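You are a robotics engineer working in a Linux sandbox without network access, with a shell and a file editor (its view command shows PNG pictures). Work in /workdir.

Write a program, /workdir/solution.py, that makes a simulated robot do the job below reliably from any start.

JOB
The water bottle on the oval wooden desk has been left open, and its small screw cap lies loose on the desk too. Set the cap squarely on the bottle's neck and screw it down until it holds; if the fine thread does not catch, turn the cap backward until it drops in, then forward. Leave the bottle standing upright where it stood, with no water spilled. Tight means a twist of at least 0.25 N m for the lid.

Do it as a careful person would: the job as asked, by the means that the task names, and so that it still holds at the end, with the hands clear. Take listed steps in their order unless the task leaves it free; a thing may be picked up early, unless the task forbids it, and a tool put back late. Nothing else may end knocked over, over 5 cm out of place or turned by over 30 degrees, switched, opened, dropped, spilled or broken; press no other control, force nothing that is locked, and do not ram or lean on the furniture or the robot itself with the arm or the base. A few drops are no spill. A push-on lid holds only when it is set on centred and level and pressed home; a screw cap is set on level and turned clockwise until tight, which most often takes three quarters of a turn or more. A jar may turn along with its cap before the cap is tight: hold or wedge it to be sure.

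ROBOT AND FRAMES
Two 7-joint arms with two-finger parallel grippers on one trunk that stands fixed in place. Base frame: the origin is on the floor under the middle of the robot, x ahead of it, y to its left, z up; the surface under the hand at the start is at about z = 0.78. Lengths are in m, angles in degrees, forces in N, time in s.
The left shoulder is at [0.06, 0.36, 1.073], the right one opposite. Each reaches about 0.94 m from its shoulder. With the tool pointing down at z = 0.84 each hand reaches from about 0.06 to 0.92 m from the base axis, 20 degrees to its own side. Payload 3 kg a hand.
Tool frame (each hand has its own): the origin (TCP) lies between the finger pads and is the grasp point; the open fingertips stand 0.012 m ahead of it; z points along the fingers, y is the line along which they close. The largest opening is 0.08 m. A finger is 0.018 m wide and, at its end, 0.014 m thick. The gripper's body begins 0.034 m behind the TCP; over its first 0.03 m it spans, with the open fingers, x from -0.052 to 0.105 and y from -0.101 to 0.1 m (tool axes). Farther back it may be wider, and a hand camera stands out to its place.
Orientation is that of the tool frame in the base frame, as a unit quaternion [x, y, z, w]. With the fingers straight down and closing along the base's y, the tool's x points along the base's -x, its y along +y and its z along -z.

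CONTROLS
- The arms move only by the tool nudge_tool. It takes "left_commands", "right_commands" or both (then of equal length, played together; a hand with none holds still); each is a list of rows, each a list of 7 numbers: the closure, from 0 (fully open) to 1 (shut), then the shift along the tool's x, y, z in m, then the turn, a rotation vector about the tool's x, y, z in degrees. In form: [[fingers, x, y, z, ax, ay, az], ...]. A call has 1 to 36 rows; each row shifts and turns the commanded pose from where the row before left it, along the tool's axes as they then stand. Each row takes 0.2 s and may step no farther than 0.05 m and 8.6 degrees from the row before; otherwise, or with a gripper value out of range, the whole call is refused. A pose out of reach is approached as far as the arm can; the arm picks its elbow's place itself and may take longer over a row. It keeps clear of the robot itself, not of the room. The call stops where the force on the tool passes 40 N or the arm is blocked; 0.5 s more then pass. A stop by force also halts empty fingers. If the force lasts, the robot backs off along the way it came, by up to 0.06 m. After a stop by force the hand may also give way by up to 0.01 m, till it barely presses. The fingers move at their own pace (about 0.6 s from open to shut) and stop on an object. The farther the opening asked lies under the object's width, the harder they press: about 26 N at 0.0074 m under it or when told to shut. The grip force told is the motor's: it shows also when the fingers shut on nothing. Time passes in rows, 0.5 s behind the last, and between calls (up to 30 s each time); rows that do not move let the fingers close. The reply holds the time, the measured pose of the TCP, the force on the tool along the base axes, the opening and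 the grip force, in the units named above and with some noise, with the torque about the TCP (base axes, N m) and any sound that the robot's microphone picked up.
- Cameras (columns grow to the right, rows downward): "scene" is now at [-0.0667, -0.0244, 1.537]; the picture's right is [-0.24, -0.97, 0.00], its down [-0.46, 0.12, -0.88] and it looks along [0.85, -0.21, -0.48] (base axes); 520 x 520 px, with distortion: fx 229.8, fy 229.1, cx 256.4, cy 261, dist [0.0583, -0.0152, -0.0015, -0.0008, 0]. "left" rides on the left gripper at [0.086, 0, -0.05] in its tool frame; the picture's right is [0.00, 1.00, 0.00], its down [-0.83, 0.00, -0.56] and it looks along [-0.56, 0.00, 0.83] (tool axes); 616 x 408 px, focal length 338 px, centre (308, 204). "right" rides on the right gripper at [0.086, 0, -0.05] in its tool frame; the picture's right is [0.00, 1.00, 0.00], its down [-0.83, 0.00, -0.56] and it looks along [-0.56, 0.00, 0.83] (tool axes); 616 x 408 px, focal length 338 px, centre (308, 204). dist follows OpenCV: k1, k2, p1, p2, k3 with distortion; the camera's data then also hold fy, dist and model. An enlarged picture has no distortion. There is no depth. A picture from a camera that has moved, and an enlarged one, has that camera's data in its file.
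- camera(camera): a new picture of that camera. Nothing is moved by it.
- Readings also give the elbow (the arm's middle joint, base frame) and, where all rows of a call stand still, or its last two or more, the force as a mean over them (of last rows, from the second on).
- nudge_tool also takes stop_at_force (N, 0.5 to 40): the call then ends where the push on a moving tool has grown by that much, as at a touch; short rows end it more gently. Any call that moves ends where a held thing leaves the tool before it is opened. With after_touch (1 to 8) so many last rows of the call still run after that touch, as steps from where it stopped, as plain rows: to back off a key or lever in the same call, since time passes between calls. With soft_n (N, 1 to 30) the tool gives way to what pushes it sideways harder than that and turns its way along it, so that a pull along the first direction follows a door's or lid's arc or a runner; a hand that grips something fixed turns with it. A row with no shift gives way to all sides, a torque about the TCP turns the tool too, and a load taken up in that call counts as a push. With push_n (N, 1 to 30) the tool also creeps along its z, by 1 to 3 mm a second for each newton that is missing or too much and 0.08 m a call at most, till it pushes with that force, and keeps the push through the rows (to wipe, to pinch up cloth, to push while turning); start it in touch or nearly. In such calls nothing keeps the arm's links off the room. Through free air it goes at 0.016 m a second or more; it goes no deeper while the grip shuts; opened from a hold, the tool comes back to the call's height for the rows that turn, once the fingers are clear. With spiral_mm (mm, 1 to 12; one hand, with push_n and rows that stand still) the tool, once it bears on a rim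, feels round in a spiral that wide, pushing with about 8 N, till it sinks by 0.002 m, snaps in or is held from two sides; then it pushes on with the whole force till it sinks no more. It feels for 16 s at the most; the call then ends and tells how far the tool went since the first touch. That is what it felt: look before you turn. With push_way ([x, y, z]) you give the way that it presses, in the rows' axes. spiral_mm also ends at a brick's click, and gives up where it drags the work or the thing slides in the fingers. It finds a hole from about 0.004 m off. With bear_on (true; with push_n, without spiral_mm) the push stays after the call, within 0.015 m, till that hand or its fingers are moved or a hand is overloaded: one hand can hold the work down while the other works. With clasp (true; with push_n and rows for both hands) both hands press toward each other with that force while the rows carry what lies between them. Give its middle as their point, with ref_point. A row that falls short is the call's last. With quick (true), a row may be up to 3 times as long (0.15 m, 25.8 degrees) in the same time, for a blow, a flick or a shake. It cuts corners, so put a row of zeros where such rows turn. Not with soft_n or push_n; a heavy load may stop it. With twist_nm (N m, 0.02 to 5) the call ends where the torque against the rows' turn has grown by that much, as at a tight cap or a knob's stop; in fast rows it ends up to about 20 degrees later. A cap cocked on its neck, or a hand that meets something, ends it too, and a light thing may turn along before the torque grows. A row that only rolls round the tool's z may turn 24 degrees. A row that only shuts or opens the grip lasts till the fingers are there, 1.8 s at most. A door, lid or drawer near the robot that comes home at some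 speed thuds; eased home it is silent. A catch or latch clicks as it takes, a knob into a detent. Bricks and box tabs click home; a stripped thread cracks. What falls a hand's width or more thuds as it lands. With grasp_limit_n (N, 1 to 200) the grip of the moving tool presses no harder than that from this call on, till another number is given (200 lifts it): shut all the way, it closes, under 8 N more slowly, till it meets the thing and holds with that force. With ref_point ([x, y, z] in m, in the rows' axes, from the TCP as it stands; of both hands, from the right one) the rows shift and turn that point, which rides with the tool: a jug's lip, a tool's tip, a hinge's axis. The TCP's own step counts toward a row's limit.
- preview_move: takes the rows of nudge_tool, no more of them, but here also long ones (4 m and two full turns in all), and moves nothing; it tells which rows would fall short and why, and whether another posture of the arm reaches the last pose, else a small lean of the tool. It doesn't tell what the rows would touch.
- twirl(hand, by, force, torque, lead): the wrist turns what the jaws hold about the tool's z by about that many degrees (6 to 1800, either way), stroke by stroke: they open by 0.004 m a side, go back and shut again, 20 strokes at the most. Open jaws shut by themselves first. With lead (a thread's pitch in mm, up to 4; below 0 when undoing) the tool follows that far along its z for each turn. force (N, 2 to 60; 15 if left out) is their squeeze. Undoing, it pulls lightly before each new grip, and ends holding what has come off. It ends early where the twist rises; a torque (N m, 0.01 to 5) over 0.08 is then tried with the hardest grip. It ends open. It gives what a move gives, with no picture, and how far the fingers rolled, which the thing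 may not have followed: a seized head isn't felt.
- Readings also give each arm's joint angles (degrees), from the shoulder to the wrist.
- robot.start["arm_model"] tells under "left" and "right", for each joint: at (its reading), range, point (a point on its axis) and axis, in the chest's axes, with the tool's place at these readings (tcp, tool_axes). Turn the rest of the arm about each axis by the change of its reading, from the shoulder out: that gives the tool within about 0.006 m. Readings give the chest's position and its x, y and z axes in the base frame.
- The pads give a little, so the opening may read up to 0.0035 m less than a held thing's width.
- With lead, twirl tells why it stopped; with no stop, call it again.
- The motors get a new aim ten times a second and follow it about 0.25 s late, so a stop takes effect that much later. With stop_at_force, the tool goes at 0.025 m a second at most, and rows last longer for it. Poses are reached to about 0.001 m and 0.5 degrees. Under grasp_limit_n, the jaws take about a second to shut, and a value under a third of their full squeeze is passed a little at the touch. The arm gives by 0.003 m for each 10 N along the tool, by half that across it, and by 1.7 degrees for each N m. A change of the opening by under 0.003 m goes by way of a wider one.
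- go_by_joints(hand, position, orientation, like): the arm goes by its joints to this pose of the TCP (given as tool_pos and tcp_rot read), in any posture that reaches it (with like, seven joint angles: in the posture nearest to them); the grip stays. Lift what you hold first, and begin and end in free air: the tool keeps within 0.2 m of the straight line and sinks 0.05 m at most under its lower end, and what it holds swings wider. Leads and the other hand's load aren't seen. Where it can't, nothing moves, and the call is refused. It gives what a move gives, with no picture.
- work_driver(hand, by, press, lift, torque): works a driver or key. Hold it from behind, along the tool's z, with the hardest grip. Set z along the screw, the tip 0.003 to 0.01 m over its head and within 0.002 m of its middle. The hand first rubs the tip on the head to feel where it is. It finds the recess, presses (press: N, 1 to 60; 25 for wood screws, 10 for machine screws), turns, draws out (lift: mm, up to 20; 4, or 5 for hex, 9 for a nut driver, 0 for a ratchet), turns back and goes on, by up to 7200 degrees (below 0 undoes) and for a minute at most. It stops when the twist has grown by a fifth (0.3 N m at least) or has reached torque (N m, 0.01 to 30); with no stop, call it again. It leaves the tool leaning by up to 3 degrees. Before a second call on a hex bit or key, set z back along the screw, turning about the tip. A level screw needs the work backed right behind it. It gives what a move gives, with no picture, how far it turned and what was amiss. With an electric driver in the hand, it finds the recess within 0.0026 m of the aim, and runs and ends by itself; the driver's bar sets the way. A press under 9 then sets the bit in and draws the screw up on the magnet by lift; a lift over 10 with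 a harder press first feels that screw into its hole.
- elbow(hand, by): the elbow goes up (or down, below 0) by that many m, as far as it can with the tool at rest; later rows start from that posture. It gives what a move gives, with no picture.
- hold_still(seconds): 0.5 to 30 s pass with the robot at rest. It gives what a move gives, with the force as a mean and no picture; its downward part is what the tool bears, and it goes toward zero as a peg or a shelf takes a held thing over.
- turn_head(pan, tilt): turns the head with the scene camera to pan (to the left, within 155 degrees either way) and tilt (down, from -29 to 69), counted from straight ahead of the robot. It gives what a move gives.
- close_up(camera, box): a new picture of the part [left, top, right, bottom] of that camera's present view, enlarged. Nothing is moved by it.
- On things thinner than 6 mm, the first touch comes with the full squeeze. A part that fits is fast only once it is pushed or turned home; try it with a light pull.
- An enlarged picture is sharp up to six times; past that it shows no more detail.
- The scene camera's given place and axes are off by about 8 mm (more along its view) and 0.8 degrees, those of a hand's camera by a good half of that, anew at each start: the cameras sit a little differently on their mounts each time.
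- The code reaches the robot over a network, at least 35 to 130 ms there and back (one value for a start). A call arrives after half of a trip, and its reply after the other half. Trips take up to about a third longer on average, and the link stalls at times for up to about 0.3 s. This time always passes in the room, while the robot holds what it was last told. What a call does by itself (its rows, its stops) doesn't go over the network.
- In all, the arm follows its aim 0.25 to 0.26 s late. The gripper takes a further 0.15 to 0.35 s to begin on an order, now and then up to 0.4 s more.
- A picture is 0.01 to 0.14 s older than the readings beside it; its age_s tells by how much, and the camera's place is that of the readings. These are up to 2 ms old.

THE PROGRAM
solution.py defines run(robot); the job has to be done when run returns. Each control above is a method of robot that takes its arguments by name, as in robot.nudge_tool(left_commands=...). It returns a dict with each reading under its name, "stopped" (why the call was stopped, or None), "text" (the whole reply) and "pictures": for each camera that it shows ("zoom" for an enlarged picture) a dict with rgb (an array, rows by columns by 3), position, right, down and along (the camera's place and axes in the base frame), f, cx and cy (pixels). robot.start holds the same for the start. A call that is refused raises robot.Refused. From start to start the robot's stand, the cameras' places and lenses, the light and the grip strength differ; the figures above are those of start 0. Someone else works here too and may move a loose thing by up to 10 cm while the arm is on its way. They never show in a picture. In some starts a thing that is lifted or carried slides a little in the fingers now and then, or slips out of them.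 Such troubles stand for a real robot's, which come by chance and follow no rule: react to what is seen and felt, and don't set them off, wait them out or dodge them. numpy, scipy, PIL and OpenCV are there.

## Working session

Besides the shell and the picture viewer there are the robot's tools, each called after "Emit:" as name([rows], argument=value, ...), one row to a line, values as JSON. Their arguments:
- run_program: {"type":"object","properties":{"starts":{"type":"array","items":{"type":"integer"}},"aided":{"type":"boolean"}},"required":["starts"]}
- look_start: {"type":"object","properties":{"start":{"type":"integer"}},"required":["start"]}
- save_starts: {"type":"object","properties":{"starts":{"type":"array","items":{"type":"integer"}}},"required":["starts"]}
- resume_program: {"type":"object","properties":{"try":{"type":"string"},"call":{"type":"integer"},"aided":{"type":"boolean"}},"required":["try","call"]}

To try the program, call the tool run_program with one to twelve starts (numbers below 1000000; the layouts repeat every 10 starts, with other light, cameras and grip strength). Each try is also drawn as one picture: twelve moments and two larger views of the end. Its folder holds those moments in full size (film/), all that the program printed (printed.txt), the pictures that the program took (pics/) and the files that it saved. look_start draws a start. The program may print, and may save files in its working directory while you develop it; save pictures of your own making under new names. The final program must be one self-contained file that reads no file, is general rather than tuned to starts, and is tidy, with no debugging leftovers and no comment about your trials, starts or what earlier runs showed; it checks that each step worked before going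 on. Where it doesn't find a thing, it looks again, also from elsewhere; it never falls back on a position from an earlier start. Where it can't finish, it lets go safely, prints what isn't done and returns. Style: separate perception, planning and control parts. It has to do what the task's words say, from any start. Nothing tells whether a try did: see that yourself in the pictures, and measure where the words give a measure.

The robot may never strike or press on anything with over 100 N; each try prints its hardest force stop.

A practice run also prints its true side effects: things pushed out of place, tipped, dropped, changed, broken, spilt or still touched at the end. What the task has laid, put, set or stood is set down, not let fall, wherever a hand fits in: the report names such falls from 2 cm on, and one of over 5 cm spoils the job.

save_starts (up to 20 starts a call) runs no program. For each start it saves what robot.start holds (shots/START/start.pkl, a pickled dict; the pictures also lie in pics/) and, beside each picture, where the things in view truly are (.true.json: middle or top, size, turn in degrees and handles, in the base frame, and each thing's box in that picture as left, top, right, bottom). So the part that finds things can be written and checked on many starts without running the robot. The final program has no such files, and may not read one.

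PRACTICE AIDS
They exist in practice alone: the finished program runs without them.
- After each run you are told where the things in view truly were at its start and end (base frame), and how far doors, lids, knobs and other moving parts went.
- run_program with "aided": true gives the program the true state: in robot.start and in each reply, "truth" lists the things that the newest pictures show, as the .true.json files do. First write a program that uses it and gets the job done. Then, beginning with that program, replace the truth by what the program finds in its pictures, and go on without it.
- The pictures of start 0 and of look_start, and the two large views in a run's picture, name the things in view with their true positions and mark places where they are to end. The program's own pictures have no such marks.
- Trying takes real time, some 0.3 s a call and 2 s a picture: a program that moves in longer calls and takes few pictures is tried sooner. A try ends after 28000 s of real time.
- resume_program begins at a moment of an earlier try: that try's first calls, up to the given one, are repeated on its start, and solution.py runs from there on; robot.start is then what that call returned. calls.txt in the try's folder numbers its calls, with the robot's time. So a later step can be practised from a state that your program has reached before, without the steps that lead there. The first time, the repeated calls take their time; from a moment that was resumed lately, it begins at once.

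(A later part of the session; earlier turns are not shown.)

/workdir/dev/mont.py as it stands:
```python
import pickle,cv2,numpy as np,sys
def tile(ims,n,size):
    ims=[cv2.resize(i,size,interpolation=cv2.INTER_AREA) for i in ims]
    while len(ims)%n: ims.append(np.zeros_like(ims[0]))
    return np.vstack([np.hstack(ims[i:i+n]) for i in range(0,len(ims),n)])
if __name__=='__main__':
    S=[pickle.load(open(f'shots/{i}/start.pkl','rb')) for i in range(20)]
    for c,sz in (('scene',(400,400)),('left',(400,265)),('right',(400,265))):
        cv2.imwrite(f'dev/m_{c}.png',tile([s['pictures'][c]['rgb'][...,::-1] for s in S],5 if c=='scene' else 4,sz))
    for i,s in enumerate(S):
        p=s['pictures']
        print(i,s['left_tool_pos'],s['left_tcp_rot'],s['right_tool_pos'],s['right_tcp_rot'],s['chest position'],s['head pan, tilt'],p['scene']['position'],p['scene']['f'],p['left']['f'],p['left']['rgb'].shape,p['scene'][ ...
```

View /workdir/dev/m_scene.png

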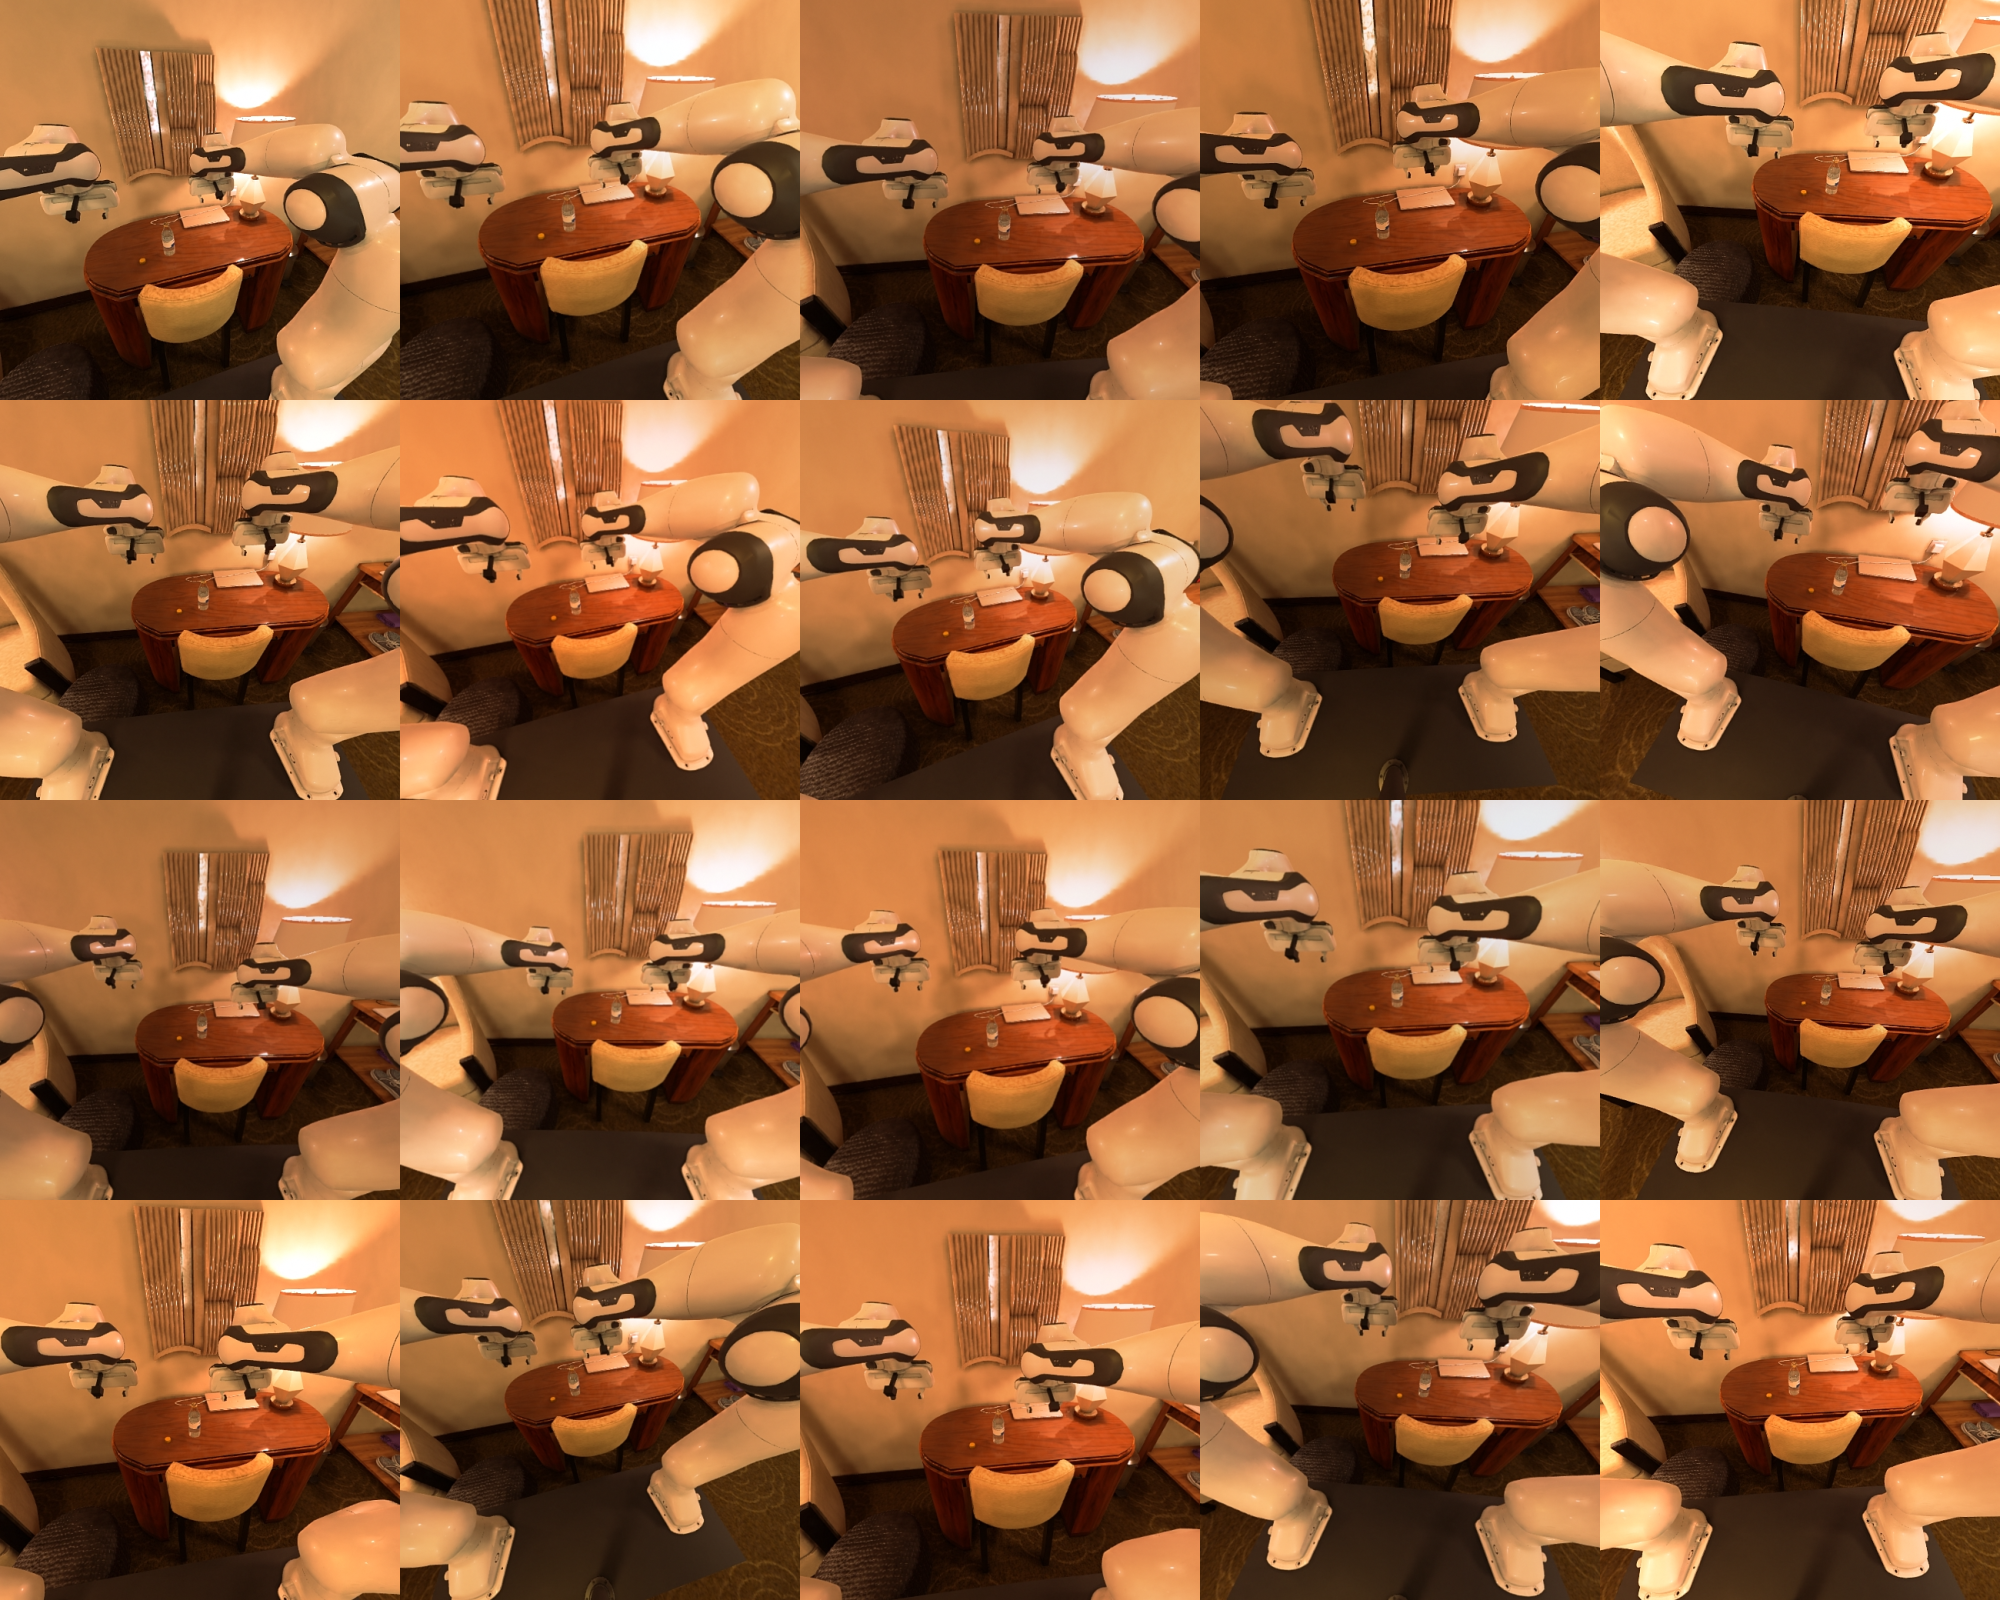

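View /workdir/dev/m_left.png

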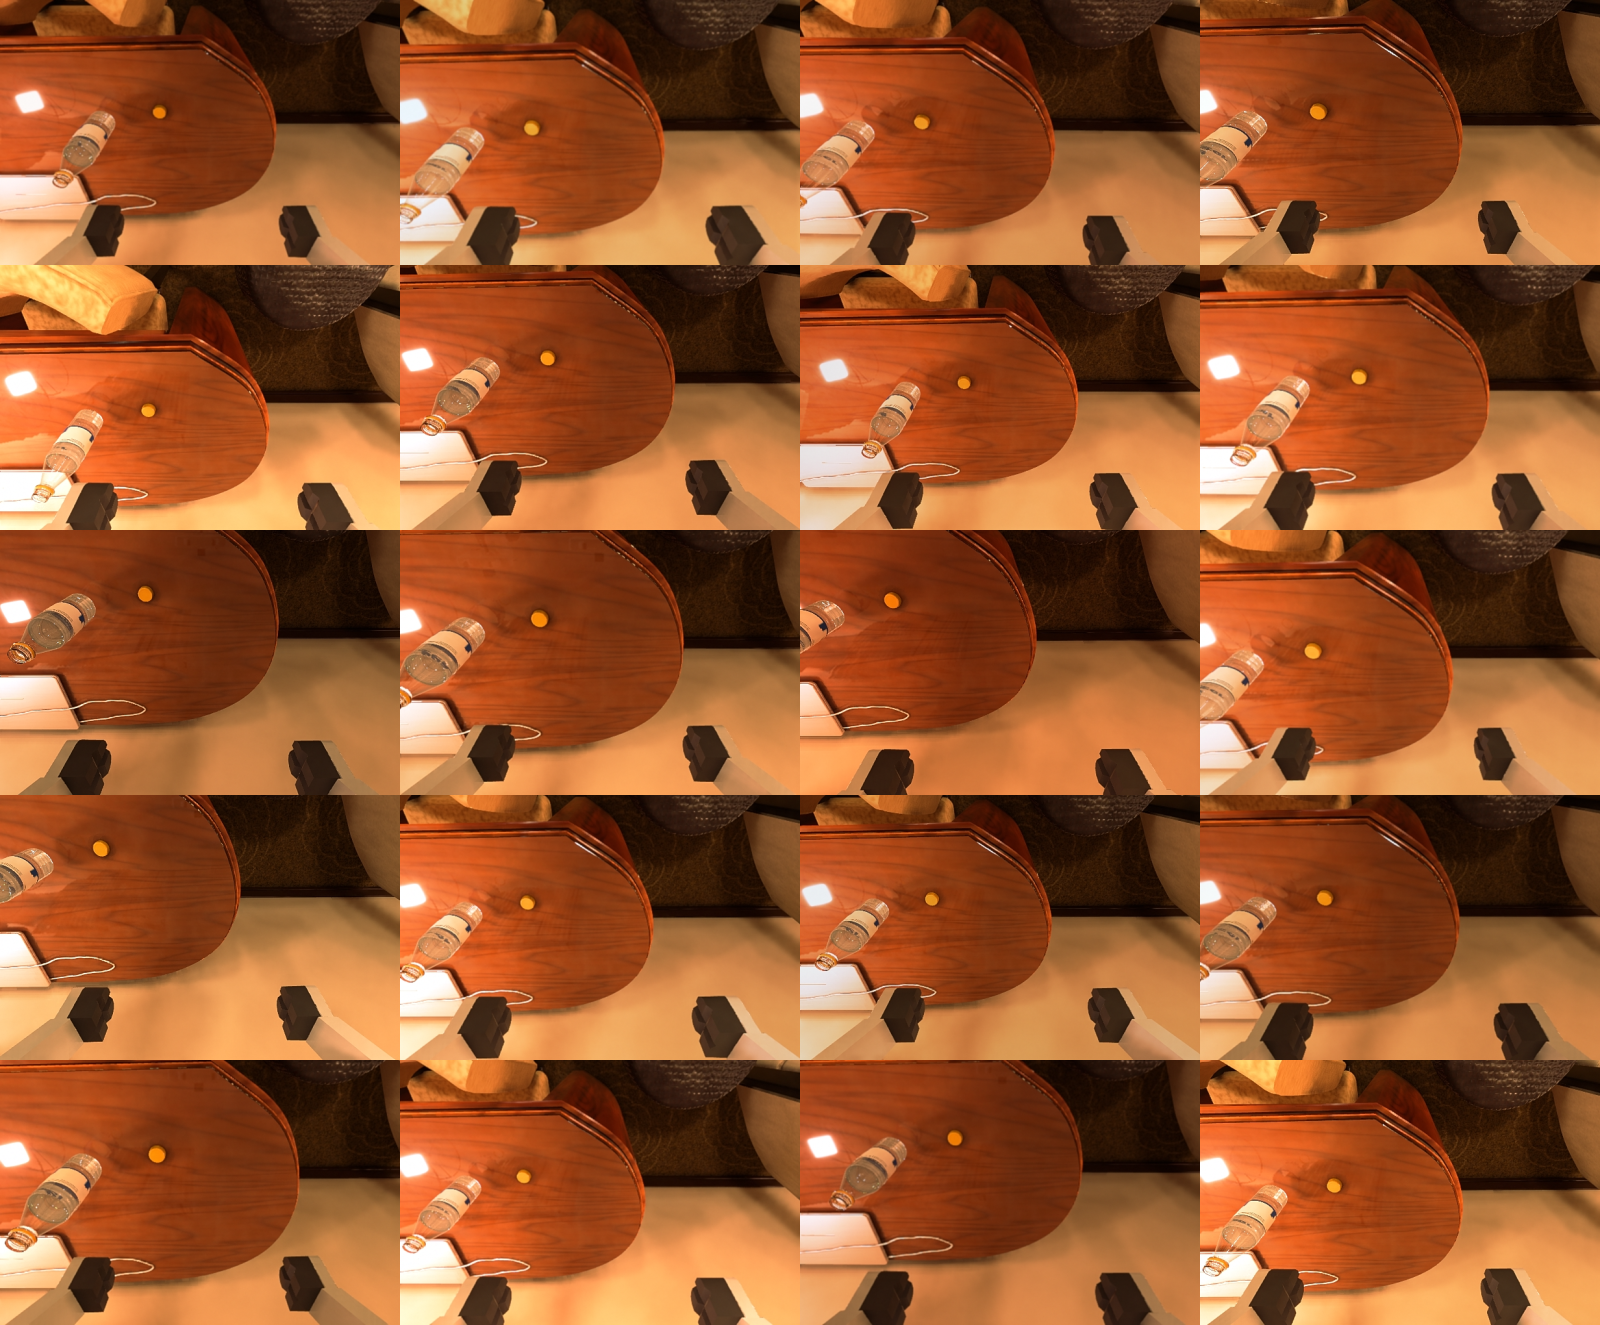

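View /workdir/dev/m_right.png

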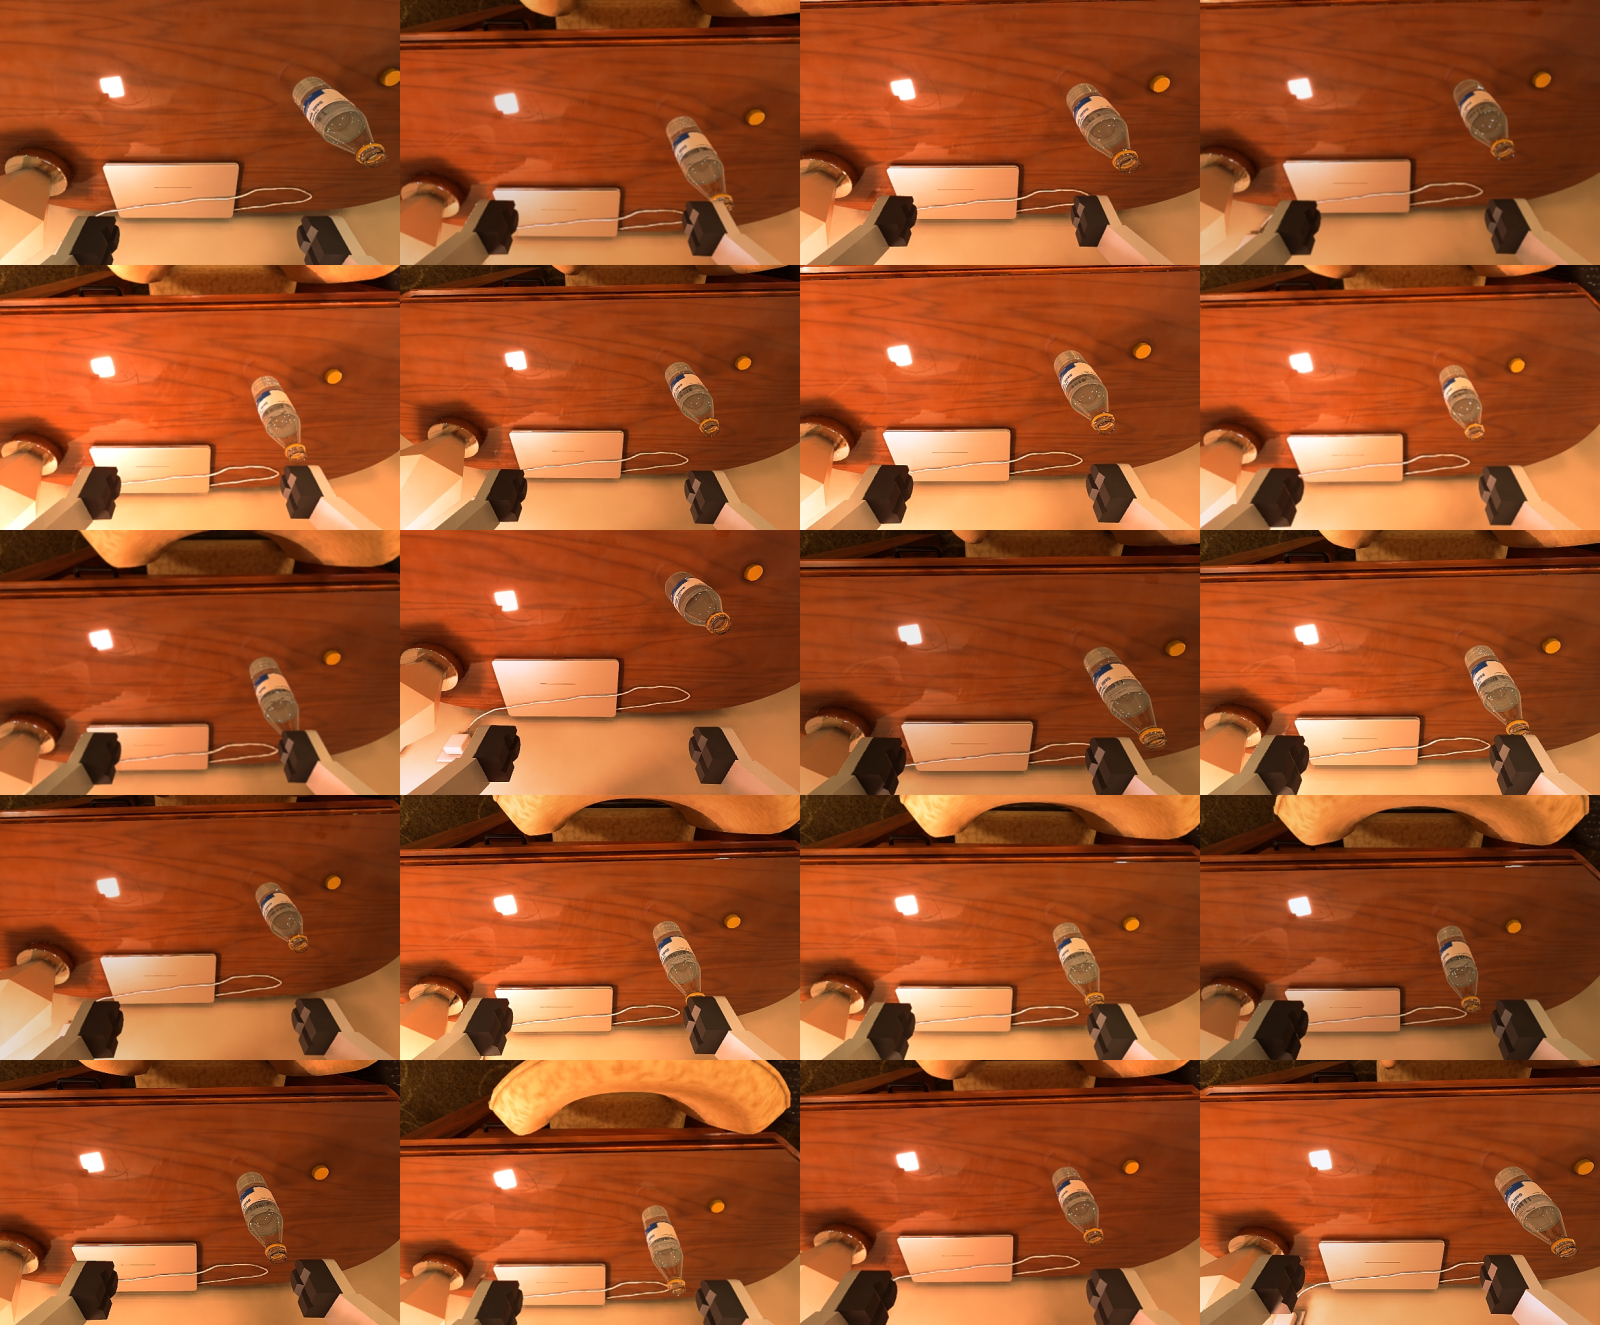

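Emit:
look_start(start=1)

```text
time_s: 0.0
left_tool_pos: [0.5466, 0.2076, 1.1498]
left_tcp_rot: [0.0, 1.0, 0.0, 0.0]
left_wrist_force: [-0.2, -0.6, 0.1]
left_ft_torque: [0.0, 0.01, -0.02]
left_width: 0.0801
left_gripper_force: 0.1
left_joint angles: [10.9, -9.2, 6.0, 117.3, 1.0, 71.8, 16.6]
left_elbow: [0.0879, 0.3463, 1.4]
right_tool_pos: [0.5855, -0.2744, 1.1336]
right_tcp_rot: [0.0, 1.0, 0.0, 0.0]
right_wrist_force: [0.8, 0.7, 0.6]
right_ft_torque: [0.0, 0.04, 0.01]
right_width: 0.0797
right_gripper_force: 0.1
right_joint angles: [5.9, -4.9, 3.2, 114.9, 0.3, 69.9, 9.0]
right_elbow: [0.1144, -0.35, 1.3947]
chest position: [-0.0001, 0.0, 1.0731]
chest axes: [[1.0, 0.0, 0.0], [0.0, 1.0, 0.0], [0.0, 0.0, 1.0]]
head pan, tilt: [-15.1, 34.7]
pictures: runs/002_start1/pics/000_scene.png, runs/002_start1/pics/000_right.png, runs/002_start1/pics/000_left.png
```

```bash
cd /workdir; cat > dev/lib.py <<'E'
import numpy as np, cv2, pickle, time
from scipy.spatial.transform import Rotation as Rot
DOWN=np.diag([-1.,1,-1])
def Rz(d): return Rot.from_euler('z',d,degrees=True).as_matrix()
def Ry(d): return Rot.from_euler('y',d,degrees=True).as_matrix()
def Rx(d): return Rot.from_euler('x',d,degrees=True).as_matrix()
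class Bot:
    def __init__(s,robot):
        s.r=robot; s.last=robot.start; s.grip={'left':0.,'right':0.}; s.n=0
    def pose(s,h):
        return np.array(s.last[h+'_tool_pos']),Rot.from_quat(s.last[h+'_tcp_rot']).as_matrix()
    def call(s,name,**k):
        s.last=getattr(s.r,name)(**k); return s.last
    def rows(s,h,p,R,step=0.04,ang=8,n=None):
        p0,R0=s.pose(h); rv=Rot.from_matrix(R0.T@R).as_rotvec()
        if n is None: n=int(max(1,np.ceil(np.linalg.norm(p-p0)/step),np.ceil(np.degrees(np.linalg.norm(rv))/ang)))
        out=[];Rc=R0
        for i in range(n):
            out.append([s.grip[h],*map(float,Rc.T@(p-p0)/n),*map(float,np.degrees(rv/n))])
            Rc=Rc@Rot.from_rotvec(rv/n).as_matrix()
        return out
    def move(s,h,p,R,step=0.04,ang=8,**k):
        rows=s.rows(h,np.array(p,float),R,step,ang)
        for i in range(0,len(rows),36):
            s.call('nudge_tool',**{h+'_commands':rows[i:i+36]},**k)
            if s.last['stopped']: break
        q,Q=s.pose(h)
        print('move',h,np.round(p,4),'err mm',np.round((q-p)*1e3,1),'deg',np.round(np.degrees(Rot.from_matrix(Q@R.T).as_rotvec()),2),s.last['stopped'],'t',s.last['time_s'],'F',s.last[h+'_wrist_force'],list(s.last.get('pictures',{})))
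        return s.last
    def save(s,name,rep=None):
        pickle.dump(rep or s.last,open(name+'.pkl','wb'))
E
cat > dev/e1.py <<'E'
def run(robot):
    b=Bot(robot)
    T={t['name']:t for t in robot.start['truth']}
    print(robot.start['truth'])
    B=np.array(T['water bottle']['centre']); C=B+[-0.03,0.15,-0.1]
    r=b.call('close_up',camera='scene',box=[160,230,250,320]); print(r['text']); print({k:v for k,v in r['pictures']['zoom'].items() if k!='rgb'},r['pictures']['zoom']['rgb'].shape)
    r=b.move('left',[C[0],C[1]+0.02,1.0],DOWN); print(r['text'])
    r=b.call('camera',camera='left'); b.save('a')
    r=b.move('left',[C[0],C[1],0.86],DOWN)
    r=b.call('camera',camera='left'); b.save('b')
    r=b.call('close_up',camera='left',box=[228,100,388,260]); print({k:v for k,v in r['pictures']['zoom'].items() if k!='rgb'},r['pictures']['zoom']['rgb'].shape)
    r=b.move('left',[C[0],C[1],1.08],DOWN)
    r=b.move('right',[0.5,-0.4,1.15],DOWN)
    r=b.move('left',[B[0],B[1],1.08],DOWN)
    r=b.call('camera',camera='left'); b.save('c')
    r=b.move('left',[B[0],B[1],1.03],DOWN)
    r=b.call('camera',camera='left'); b.save('d')
    r=b.call('close_up',camera='left',box=[208,140,408,340])
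    r=b.move('left',[0.6,0.2,1.15],DOWN)
    Rh=Rz(50)@Ry(-90)@DOWN
    print(Rh)
    p=B*[1,1,0]+[0,0,0.98]-0.2*Rh[:,2]
    rows=b.rows('right',p,Rh)
    print(robot.preview_move(right_commands=rows)['text'])
    r=b.move('right',p,Rh); print(r['text'])
    r=b.call('camera',camera='right'); b.save('e')
    r=b.call('camera',camera='scene'); b.save('f')
E
cat dev/lib.py dev/e1.py > solution.py
```

```text
(no output)
```

Emit:
run_program(starts=[1], aided=true)

```text
start 1: the program crashed; ended at 0 s after 1 calls; force stops 0; side effects: none; picture: runs/003_start1/film.png
truly, at the start (base frame, m): water bottle middle [0.76, -0.1, 0.886], turned 0.0 degrees; lid middle [0.73, 0.05, 0.786], turned 0.0 degrees
truly, at the end (base frame, m): water bottle middle [0.76, -0.1, 0.886], turned 0.0 degrees; lid middle [0.73, 0.05, 0.786], turned 0.0 degrees
[{'name': 'water bottle', 'centre': [0.76, -0.1, 0.886], 'size': [0.064, 0.064, 0.213], 'yaw': 0.0, 'tilt': 0, 'foot_top_z': [0.78, 0.993]}, {'name': 'lid', 'centre': [0.73, 0.05, 0.786], 'size': [0.032, 0.032, 0.013], 'yaw': 0.0, 'tilt': 0, 'foot_top_z': [0.78, 0.793]}]
5.77 times; it has an f, cx and cy of its own
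{'position': array([-0.0706, -0.0253,  1.5264]), 'right': array([-0.261 , -0.9653,  0.    ]), 'down': array([-0.5496,  0.1486, -0.8221]), 'along': array([ 0.7936, -0.2146, -0.5693]), 'f': 1499.4, 'cx': 554.0, 'cy': 179.0, 'age_s': 0.108} (520, 520, 3)
Traceback (most recent call last):
  File "solution.py", line 38, in run
    r=b.move('left',[C[0],C[1]+0.02,1.0],DOWN); print(r['text'])
  File "solution.py", line 23, in move
    rows=s.rows(h,np.array(p,float),R,step,ang)
  File "solution.py", line 15, in rows
    p0,R0=s.pose(h); rv=Rot.from_matrix(R0.T@R).as_rotvec()
          ~~~~~~^^^
  File "solution.py", line 11, in pose
    return np.array(s.last[h+'_tool_pos']),Rot.from_quat(s.last[h+'_tcp_rot']).as_matrix()
                    ~~~~~~^^^^^^^^^^^^^^^
KeyError: 'left_tool_pos'
```

```bash
cd /workdir; sed -i 's/s.last=getattr(s.r,name)(\*\*k); return s.last/rep=getattr(s.r,name)(**k); s.last={**s.last,"pictures":{},**rep}; return s.last/' dev/lib.py; cat dev/lib.py dev/e1.py > solution.py
```

```text
(no output)
```

Emit:
run_program(starts=[1], aided=true)

```text
start 1: the program ran to its end; ended at 16 s after 18 calls; force stops 0; side effects: none; picture: runs/004_start1/film.png
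truly, at the start (base frame, m): water bottle middle [0.76, -0.1, 0.886], turned 0.0 degrees; lid middle [0.73, 0.05, 0.786], turned 0.0 degrees
truly, at the end (base frame, m): water bottle middle [0.76, -0.1, 0.886], turned 0.0 degrees; desk drawer middle [0.745, -0.241, 0.661], slid to 0.0 (shut 0.0, open 0.3); lid middle [0.73, 0.05, 0.786], turned 0.0 degrees
truly, parts that move: desk drawer slides from 0 (shut) to 300 (open) mm: 0 at the start, 0 to 0 on the way, 0 at the end
_pos: [0.5857, -0.2746, 1.1335]
right_tcp_rot: [0.0, 1.0, 0.0, 0.0]
right_wrist_force: [-0.4, -0.2, 0.0]
right_ft_torque: [-0.01, 0.01, -0.01]
right_width: 0.0797
right_gripper_force: 0.1
right_joint angles: [5.9, -4.9, 3.2, 115.0, 0.3, 69.9, 9.0]
right_elbow: [0.1144, -0.35, 1.3947]
left joints allow a turn about the tool's z of: [250.0, -100.0]
chest position: [0.0001, 0.0, 1.0731]
chest axes: [[1.0, -0.0002, -0.0002], [0.0002, 1.0, 0.0], [0.0002, 0.0, 1.0]]
head pan, tilt: [-15.1, 34.7]
move left [0.73 0.05 0.86] err mm [2.2 1.2 0.4] deg [0. 0. 0.] None t 3.8 F [-0.3, -1.1, 0.9] []
{'position': array([0.6457, 0.0509, 0.9092]), 'right': array([3.e-04, 1.e+00, 8.e-04]), 'down': array([ 8.269e-01, -8.000e-04,  5.624e-01]), 'along': array([ 5.624e-01,  4.000e-04, -8.269e-01]), 'f': 860.6, 'cx': 308.0, 'cy': 265.2, 'age_s': 0.086} (408, 616, 3)
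move left [0.73 0.05 1.08] err mm [-0.1  0.   0.2] deg [0. 0. 0.] None t 5.7 F [1.4, 0.2, -0.5] []
move right [ 0.5  -0.4   1.15] err mm [-0.4  0.7  0.2] deg [ 0.11 -0.11  0.11] None t 7.1 F [-0.5, 0.3, 0.3] []
move left [ 0.76 -0.1   1.08] err mm [-18.8  88.7   0.4] deg [-0.11 -0.23  0.  ] None t 8.2 F [-0.6, 0.6, 0.6] []
move left [ 0.76 -0.1   1.03] err mm [-19.8  87.3  48.2] deg [ 0.   -0.11  0.  ] None t 9.1 F [-0.6, 0.0, -0.1] []
move left [0.6  0.2  1.15] err mm [0.3 0.7 0.3] deg [-0.11 -0.11  0.  ] None t 11.6 F [0.8, -0.2, -0.7] []
[[-1.42727521e-16 -7.66044443e-01  6.42787610e-01]
 [-1.70096036e-16  6.42787610e-01  7.66044443e-01]
 [-1.00000000e+00  0.00000000e+00 -2.22044605e-16]]
every row is in reach
move right [ 0.6314 -0.2532  0.98  ] err mm [-1.6  0.  -3. ] deg [-0.03  0.07 -0.17] None t 15.7 F [0.0, 0.7, 0.7] []
time_s: 15.7
left_tool_pos: [0.6008, 0.2007, 1.1508]
left_tcp_rot: [0.0, 1.0, 0.0, 0.0]
left_wrist_force: [-0.5, 0.5, -0.2]
left_ft_torque: [-0.01, 0.01, 0.0]
left_width: 0.0801
left_gripper_force: 0.0
left_joint angles: [14.1, 0.3, 2.3, 106.3, 0.0, 73.4, 16.4]
left_elbow: [0.1413, 0.3338, 1.3908]
right_tool_pos: [0.6298, -0.2532, 0.977]
right_tcp_rot: [-0.298, 0.642, 0.298, 0.641]
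right_wrist_force: [0.0, 0.7, 0.7]
right_ft_torque: [0.0, -0.02, 0.0]
right_width: 0.0797
right_gripper_force: 0.0
right_joint angles: [56.4, 27.7, -60.7, 140.0, 134.6, 90.7, -145.5]
right_elbow: [0.2198, -0.2509, 1.3355]
right joints allow a turn about the tool's z of: [270.0, -90.0]
chest position: [-0.0001, 0.0, 1.0731]
chest axes: [[1.0, 0.0, 0.0], [0.0, 1.0, 0.0], [0.0, 0.0, 1.0]]
head pan, tilt: [-15.1, 34.7]
```

```bash
cd /workdir; ls -R runs/004_start1; cat runs/004_start1/calls.txt | cut -c1-200; head -30 runs/004_start1/printed.txt
```

```text
runs/004_start1:
a.pkl
b.pkl
c.pkl
calls.txt
d.pkl
e.pkl
f.pkl
film
film.png
pics
printed.txt
solution.py

runs/004_start1/film:
00_0s.png
01_0s.png
02_6s.png
03_6s.png
04_6s.png
05_12s.png
06_12s.png
07_16s.png
08_16s.png
09_16s.png
10_16s.png
11_16s.png

runs/004_start1/pics:
000_left.json
000_left.png
000_right.json
000_right.png
000_scene.json
000_scene.png
001_zoom.json
001_zoom.png
003_left.json
003_left.png
005_left.json
005_left.png
006_zoom.json
006_zoom.png
011_left.json
011_left.png
013_left.json
013_left.png
014_zoom.json
014_zoom.png
019_right.json
019_right.png
020_scene.json
020_scene.png
1 0.1 s close_up
2 2.2 s nudge_tool
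3 2.4 s camera
4 3.8 s nudge_tool
5 3.9 s camera
6 3.9 s close_up
7 5.7 s nudge_tool
8 7.1 s nudge_tool
9 8.2 s nudge_tool
10 8.3 s camera
11 9.1 s nudge_tool
12 9.2 s camera
13 9.3 s close_up
14 11.6 s nudge_tool
15 11.7 s preview_move
16 15.7 s nudge_tool
17 15.8 s camera
18 15.9 s camera
[{'name': 'water bottle', 'centre': [0.76, -0.1, 0.886], 'size': [0.064, 0.064, 0.213], 'yaw': 0.0, 'tilt': 0, 'foot_top_z': [0.78, 0.993]}, {'name': 'lid', 'centre': [0.73, 0.05, 0.786], 'size': [0.032, 0.032, 0.013], 'yaw': 0.0, 'tilt': 0, 'foot_top_z': [0.78, 0.793]}]
5.77 times; it has an f, cx and cy of its own
{'position': array([-0.0706, -0.0253,  1.5264]), 'right': array([-0.261 , -0.9653,  0.    ]), 'down': array([-0.5496,  0.1486, -0.8221]), 'along': array([ 0.7936, -0.2146, -0.5693]), 'f': 1499.4, 'cx': 554.0, 'cy': 179.0, 'age_s': 0.108} (520, 520, 3)
move left [0.73 0.07 1.  ] err mm [-1.9 -1.1 -0.5] deg [0.11 0.11 0.  ] None t 2.2 F [0.3, -0.4, 0.2] []
time_s: 2.2
left_tool_pos: [0.7281, 0.0689, 0.9995]
left_tcp_rot: [0.0, 1.0, 0.001, -0.001]
left_wrist_force: [0.3, -0.4, 0.2]
left_ft_torque: [0.03, 0.03, -0.01]
left_width: 0.0801
left_gripper_force: 0.1
left_joint angles: [17.6, 36.9, 8.2, 75.9, -5.3, 67.7, 26.2]
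left_elbow: [0.3005, 0.2706, 1.2734]
right_tool_pos: [0.5857, -0.2746, 1.1335]
right_tcp_rot: [0.0, 1.0, 0.0, 0.0]
right_wrist_force: [-0.4, -0.2, 0.0]
right_ft_torque: [-0.01, 0.01, -0.01]
right_width: 0.0797
right_gripper_force: 0.1
right_joint angles: [5.9, -4.9, 3.2, 115.0, 0.3, 69.9, 9.0]
right_elbow: [0.1144, -0.35, 1.3947]
left joints allow a turn about the tool's z of: [250.0, -100.0]
chest position: [0.0001, 0.0, 1.0731]
chest axes: [[1.0, -0.0002, -0.0002], [0.0002, 1.0, 0.0], [0.0002, 0.0, 1.0]]
head pan, tilt: [-15.1, 34.7]
move left [0.73 0.05 0.86] err mm [2.2 1.2 0.4] deg [0. 0. 0.] None t 3.8 F [-0.3, -1.1, 0.9] []
{'position': array([0.6457, 0.0509, 0.9092]), 'right': array([3.e-04, 1.e+00, 8.e-04]), 'down': array([ 8.269e-01, -8.000e-04,  5.624e-01]), 'along': array([ 5.624e-01,  4.000e-04, -8.269e-01]), 'f': 860.6, 'cx': 308.0, 'cy': 265.2, 'age_s': 0.086} (408, 616, 3)
move left [0.73 0.05 1.08] err mm [-0.1  0.   0.2] deg [0. 0. 0.] None t 5.7 F [1.4, 0.2, -0.5] []
move right [ 0.5  -0.4   1.15] err mm [-0.4  0.7  0.2] deg [ 0.11 -0.11  0.11] None t 7.1 F [-0.5, 0.3, 0.3] []
move left [ 0.76 -0.1   1.08] err mm [-18.8  88.7   0.4] deg [-0.11 -0.23  0.  ] None t 8.2 F [-0.6, 0.6, 0.6] []
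```

View /workdir/runs/004_start1/film.png

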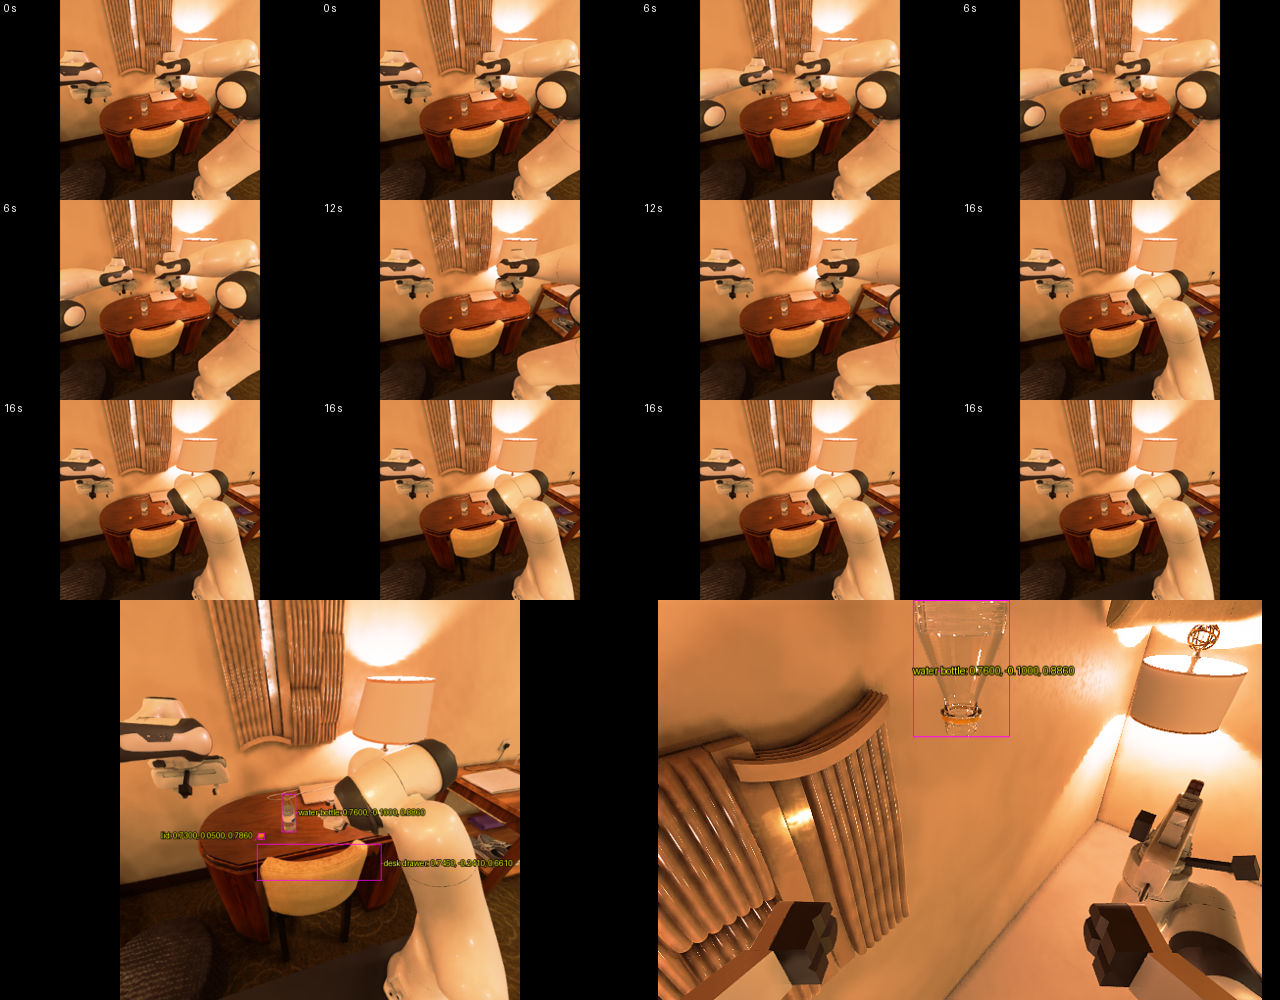

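```bash
cd /workdir; python3 -c "
import cv2,sys
sys.path.insert(0,'dev')
from mont import tile
p='runs/004_start1/pics/'
cv2.imwrite('dev/v.png',tile([cv2.imread(p+n+'.png') for n in ['003_left','005_left','006_zoom','011_left','019_right','001_zoom']],2,(770,510)))
"
```

```text
(no output)
```

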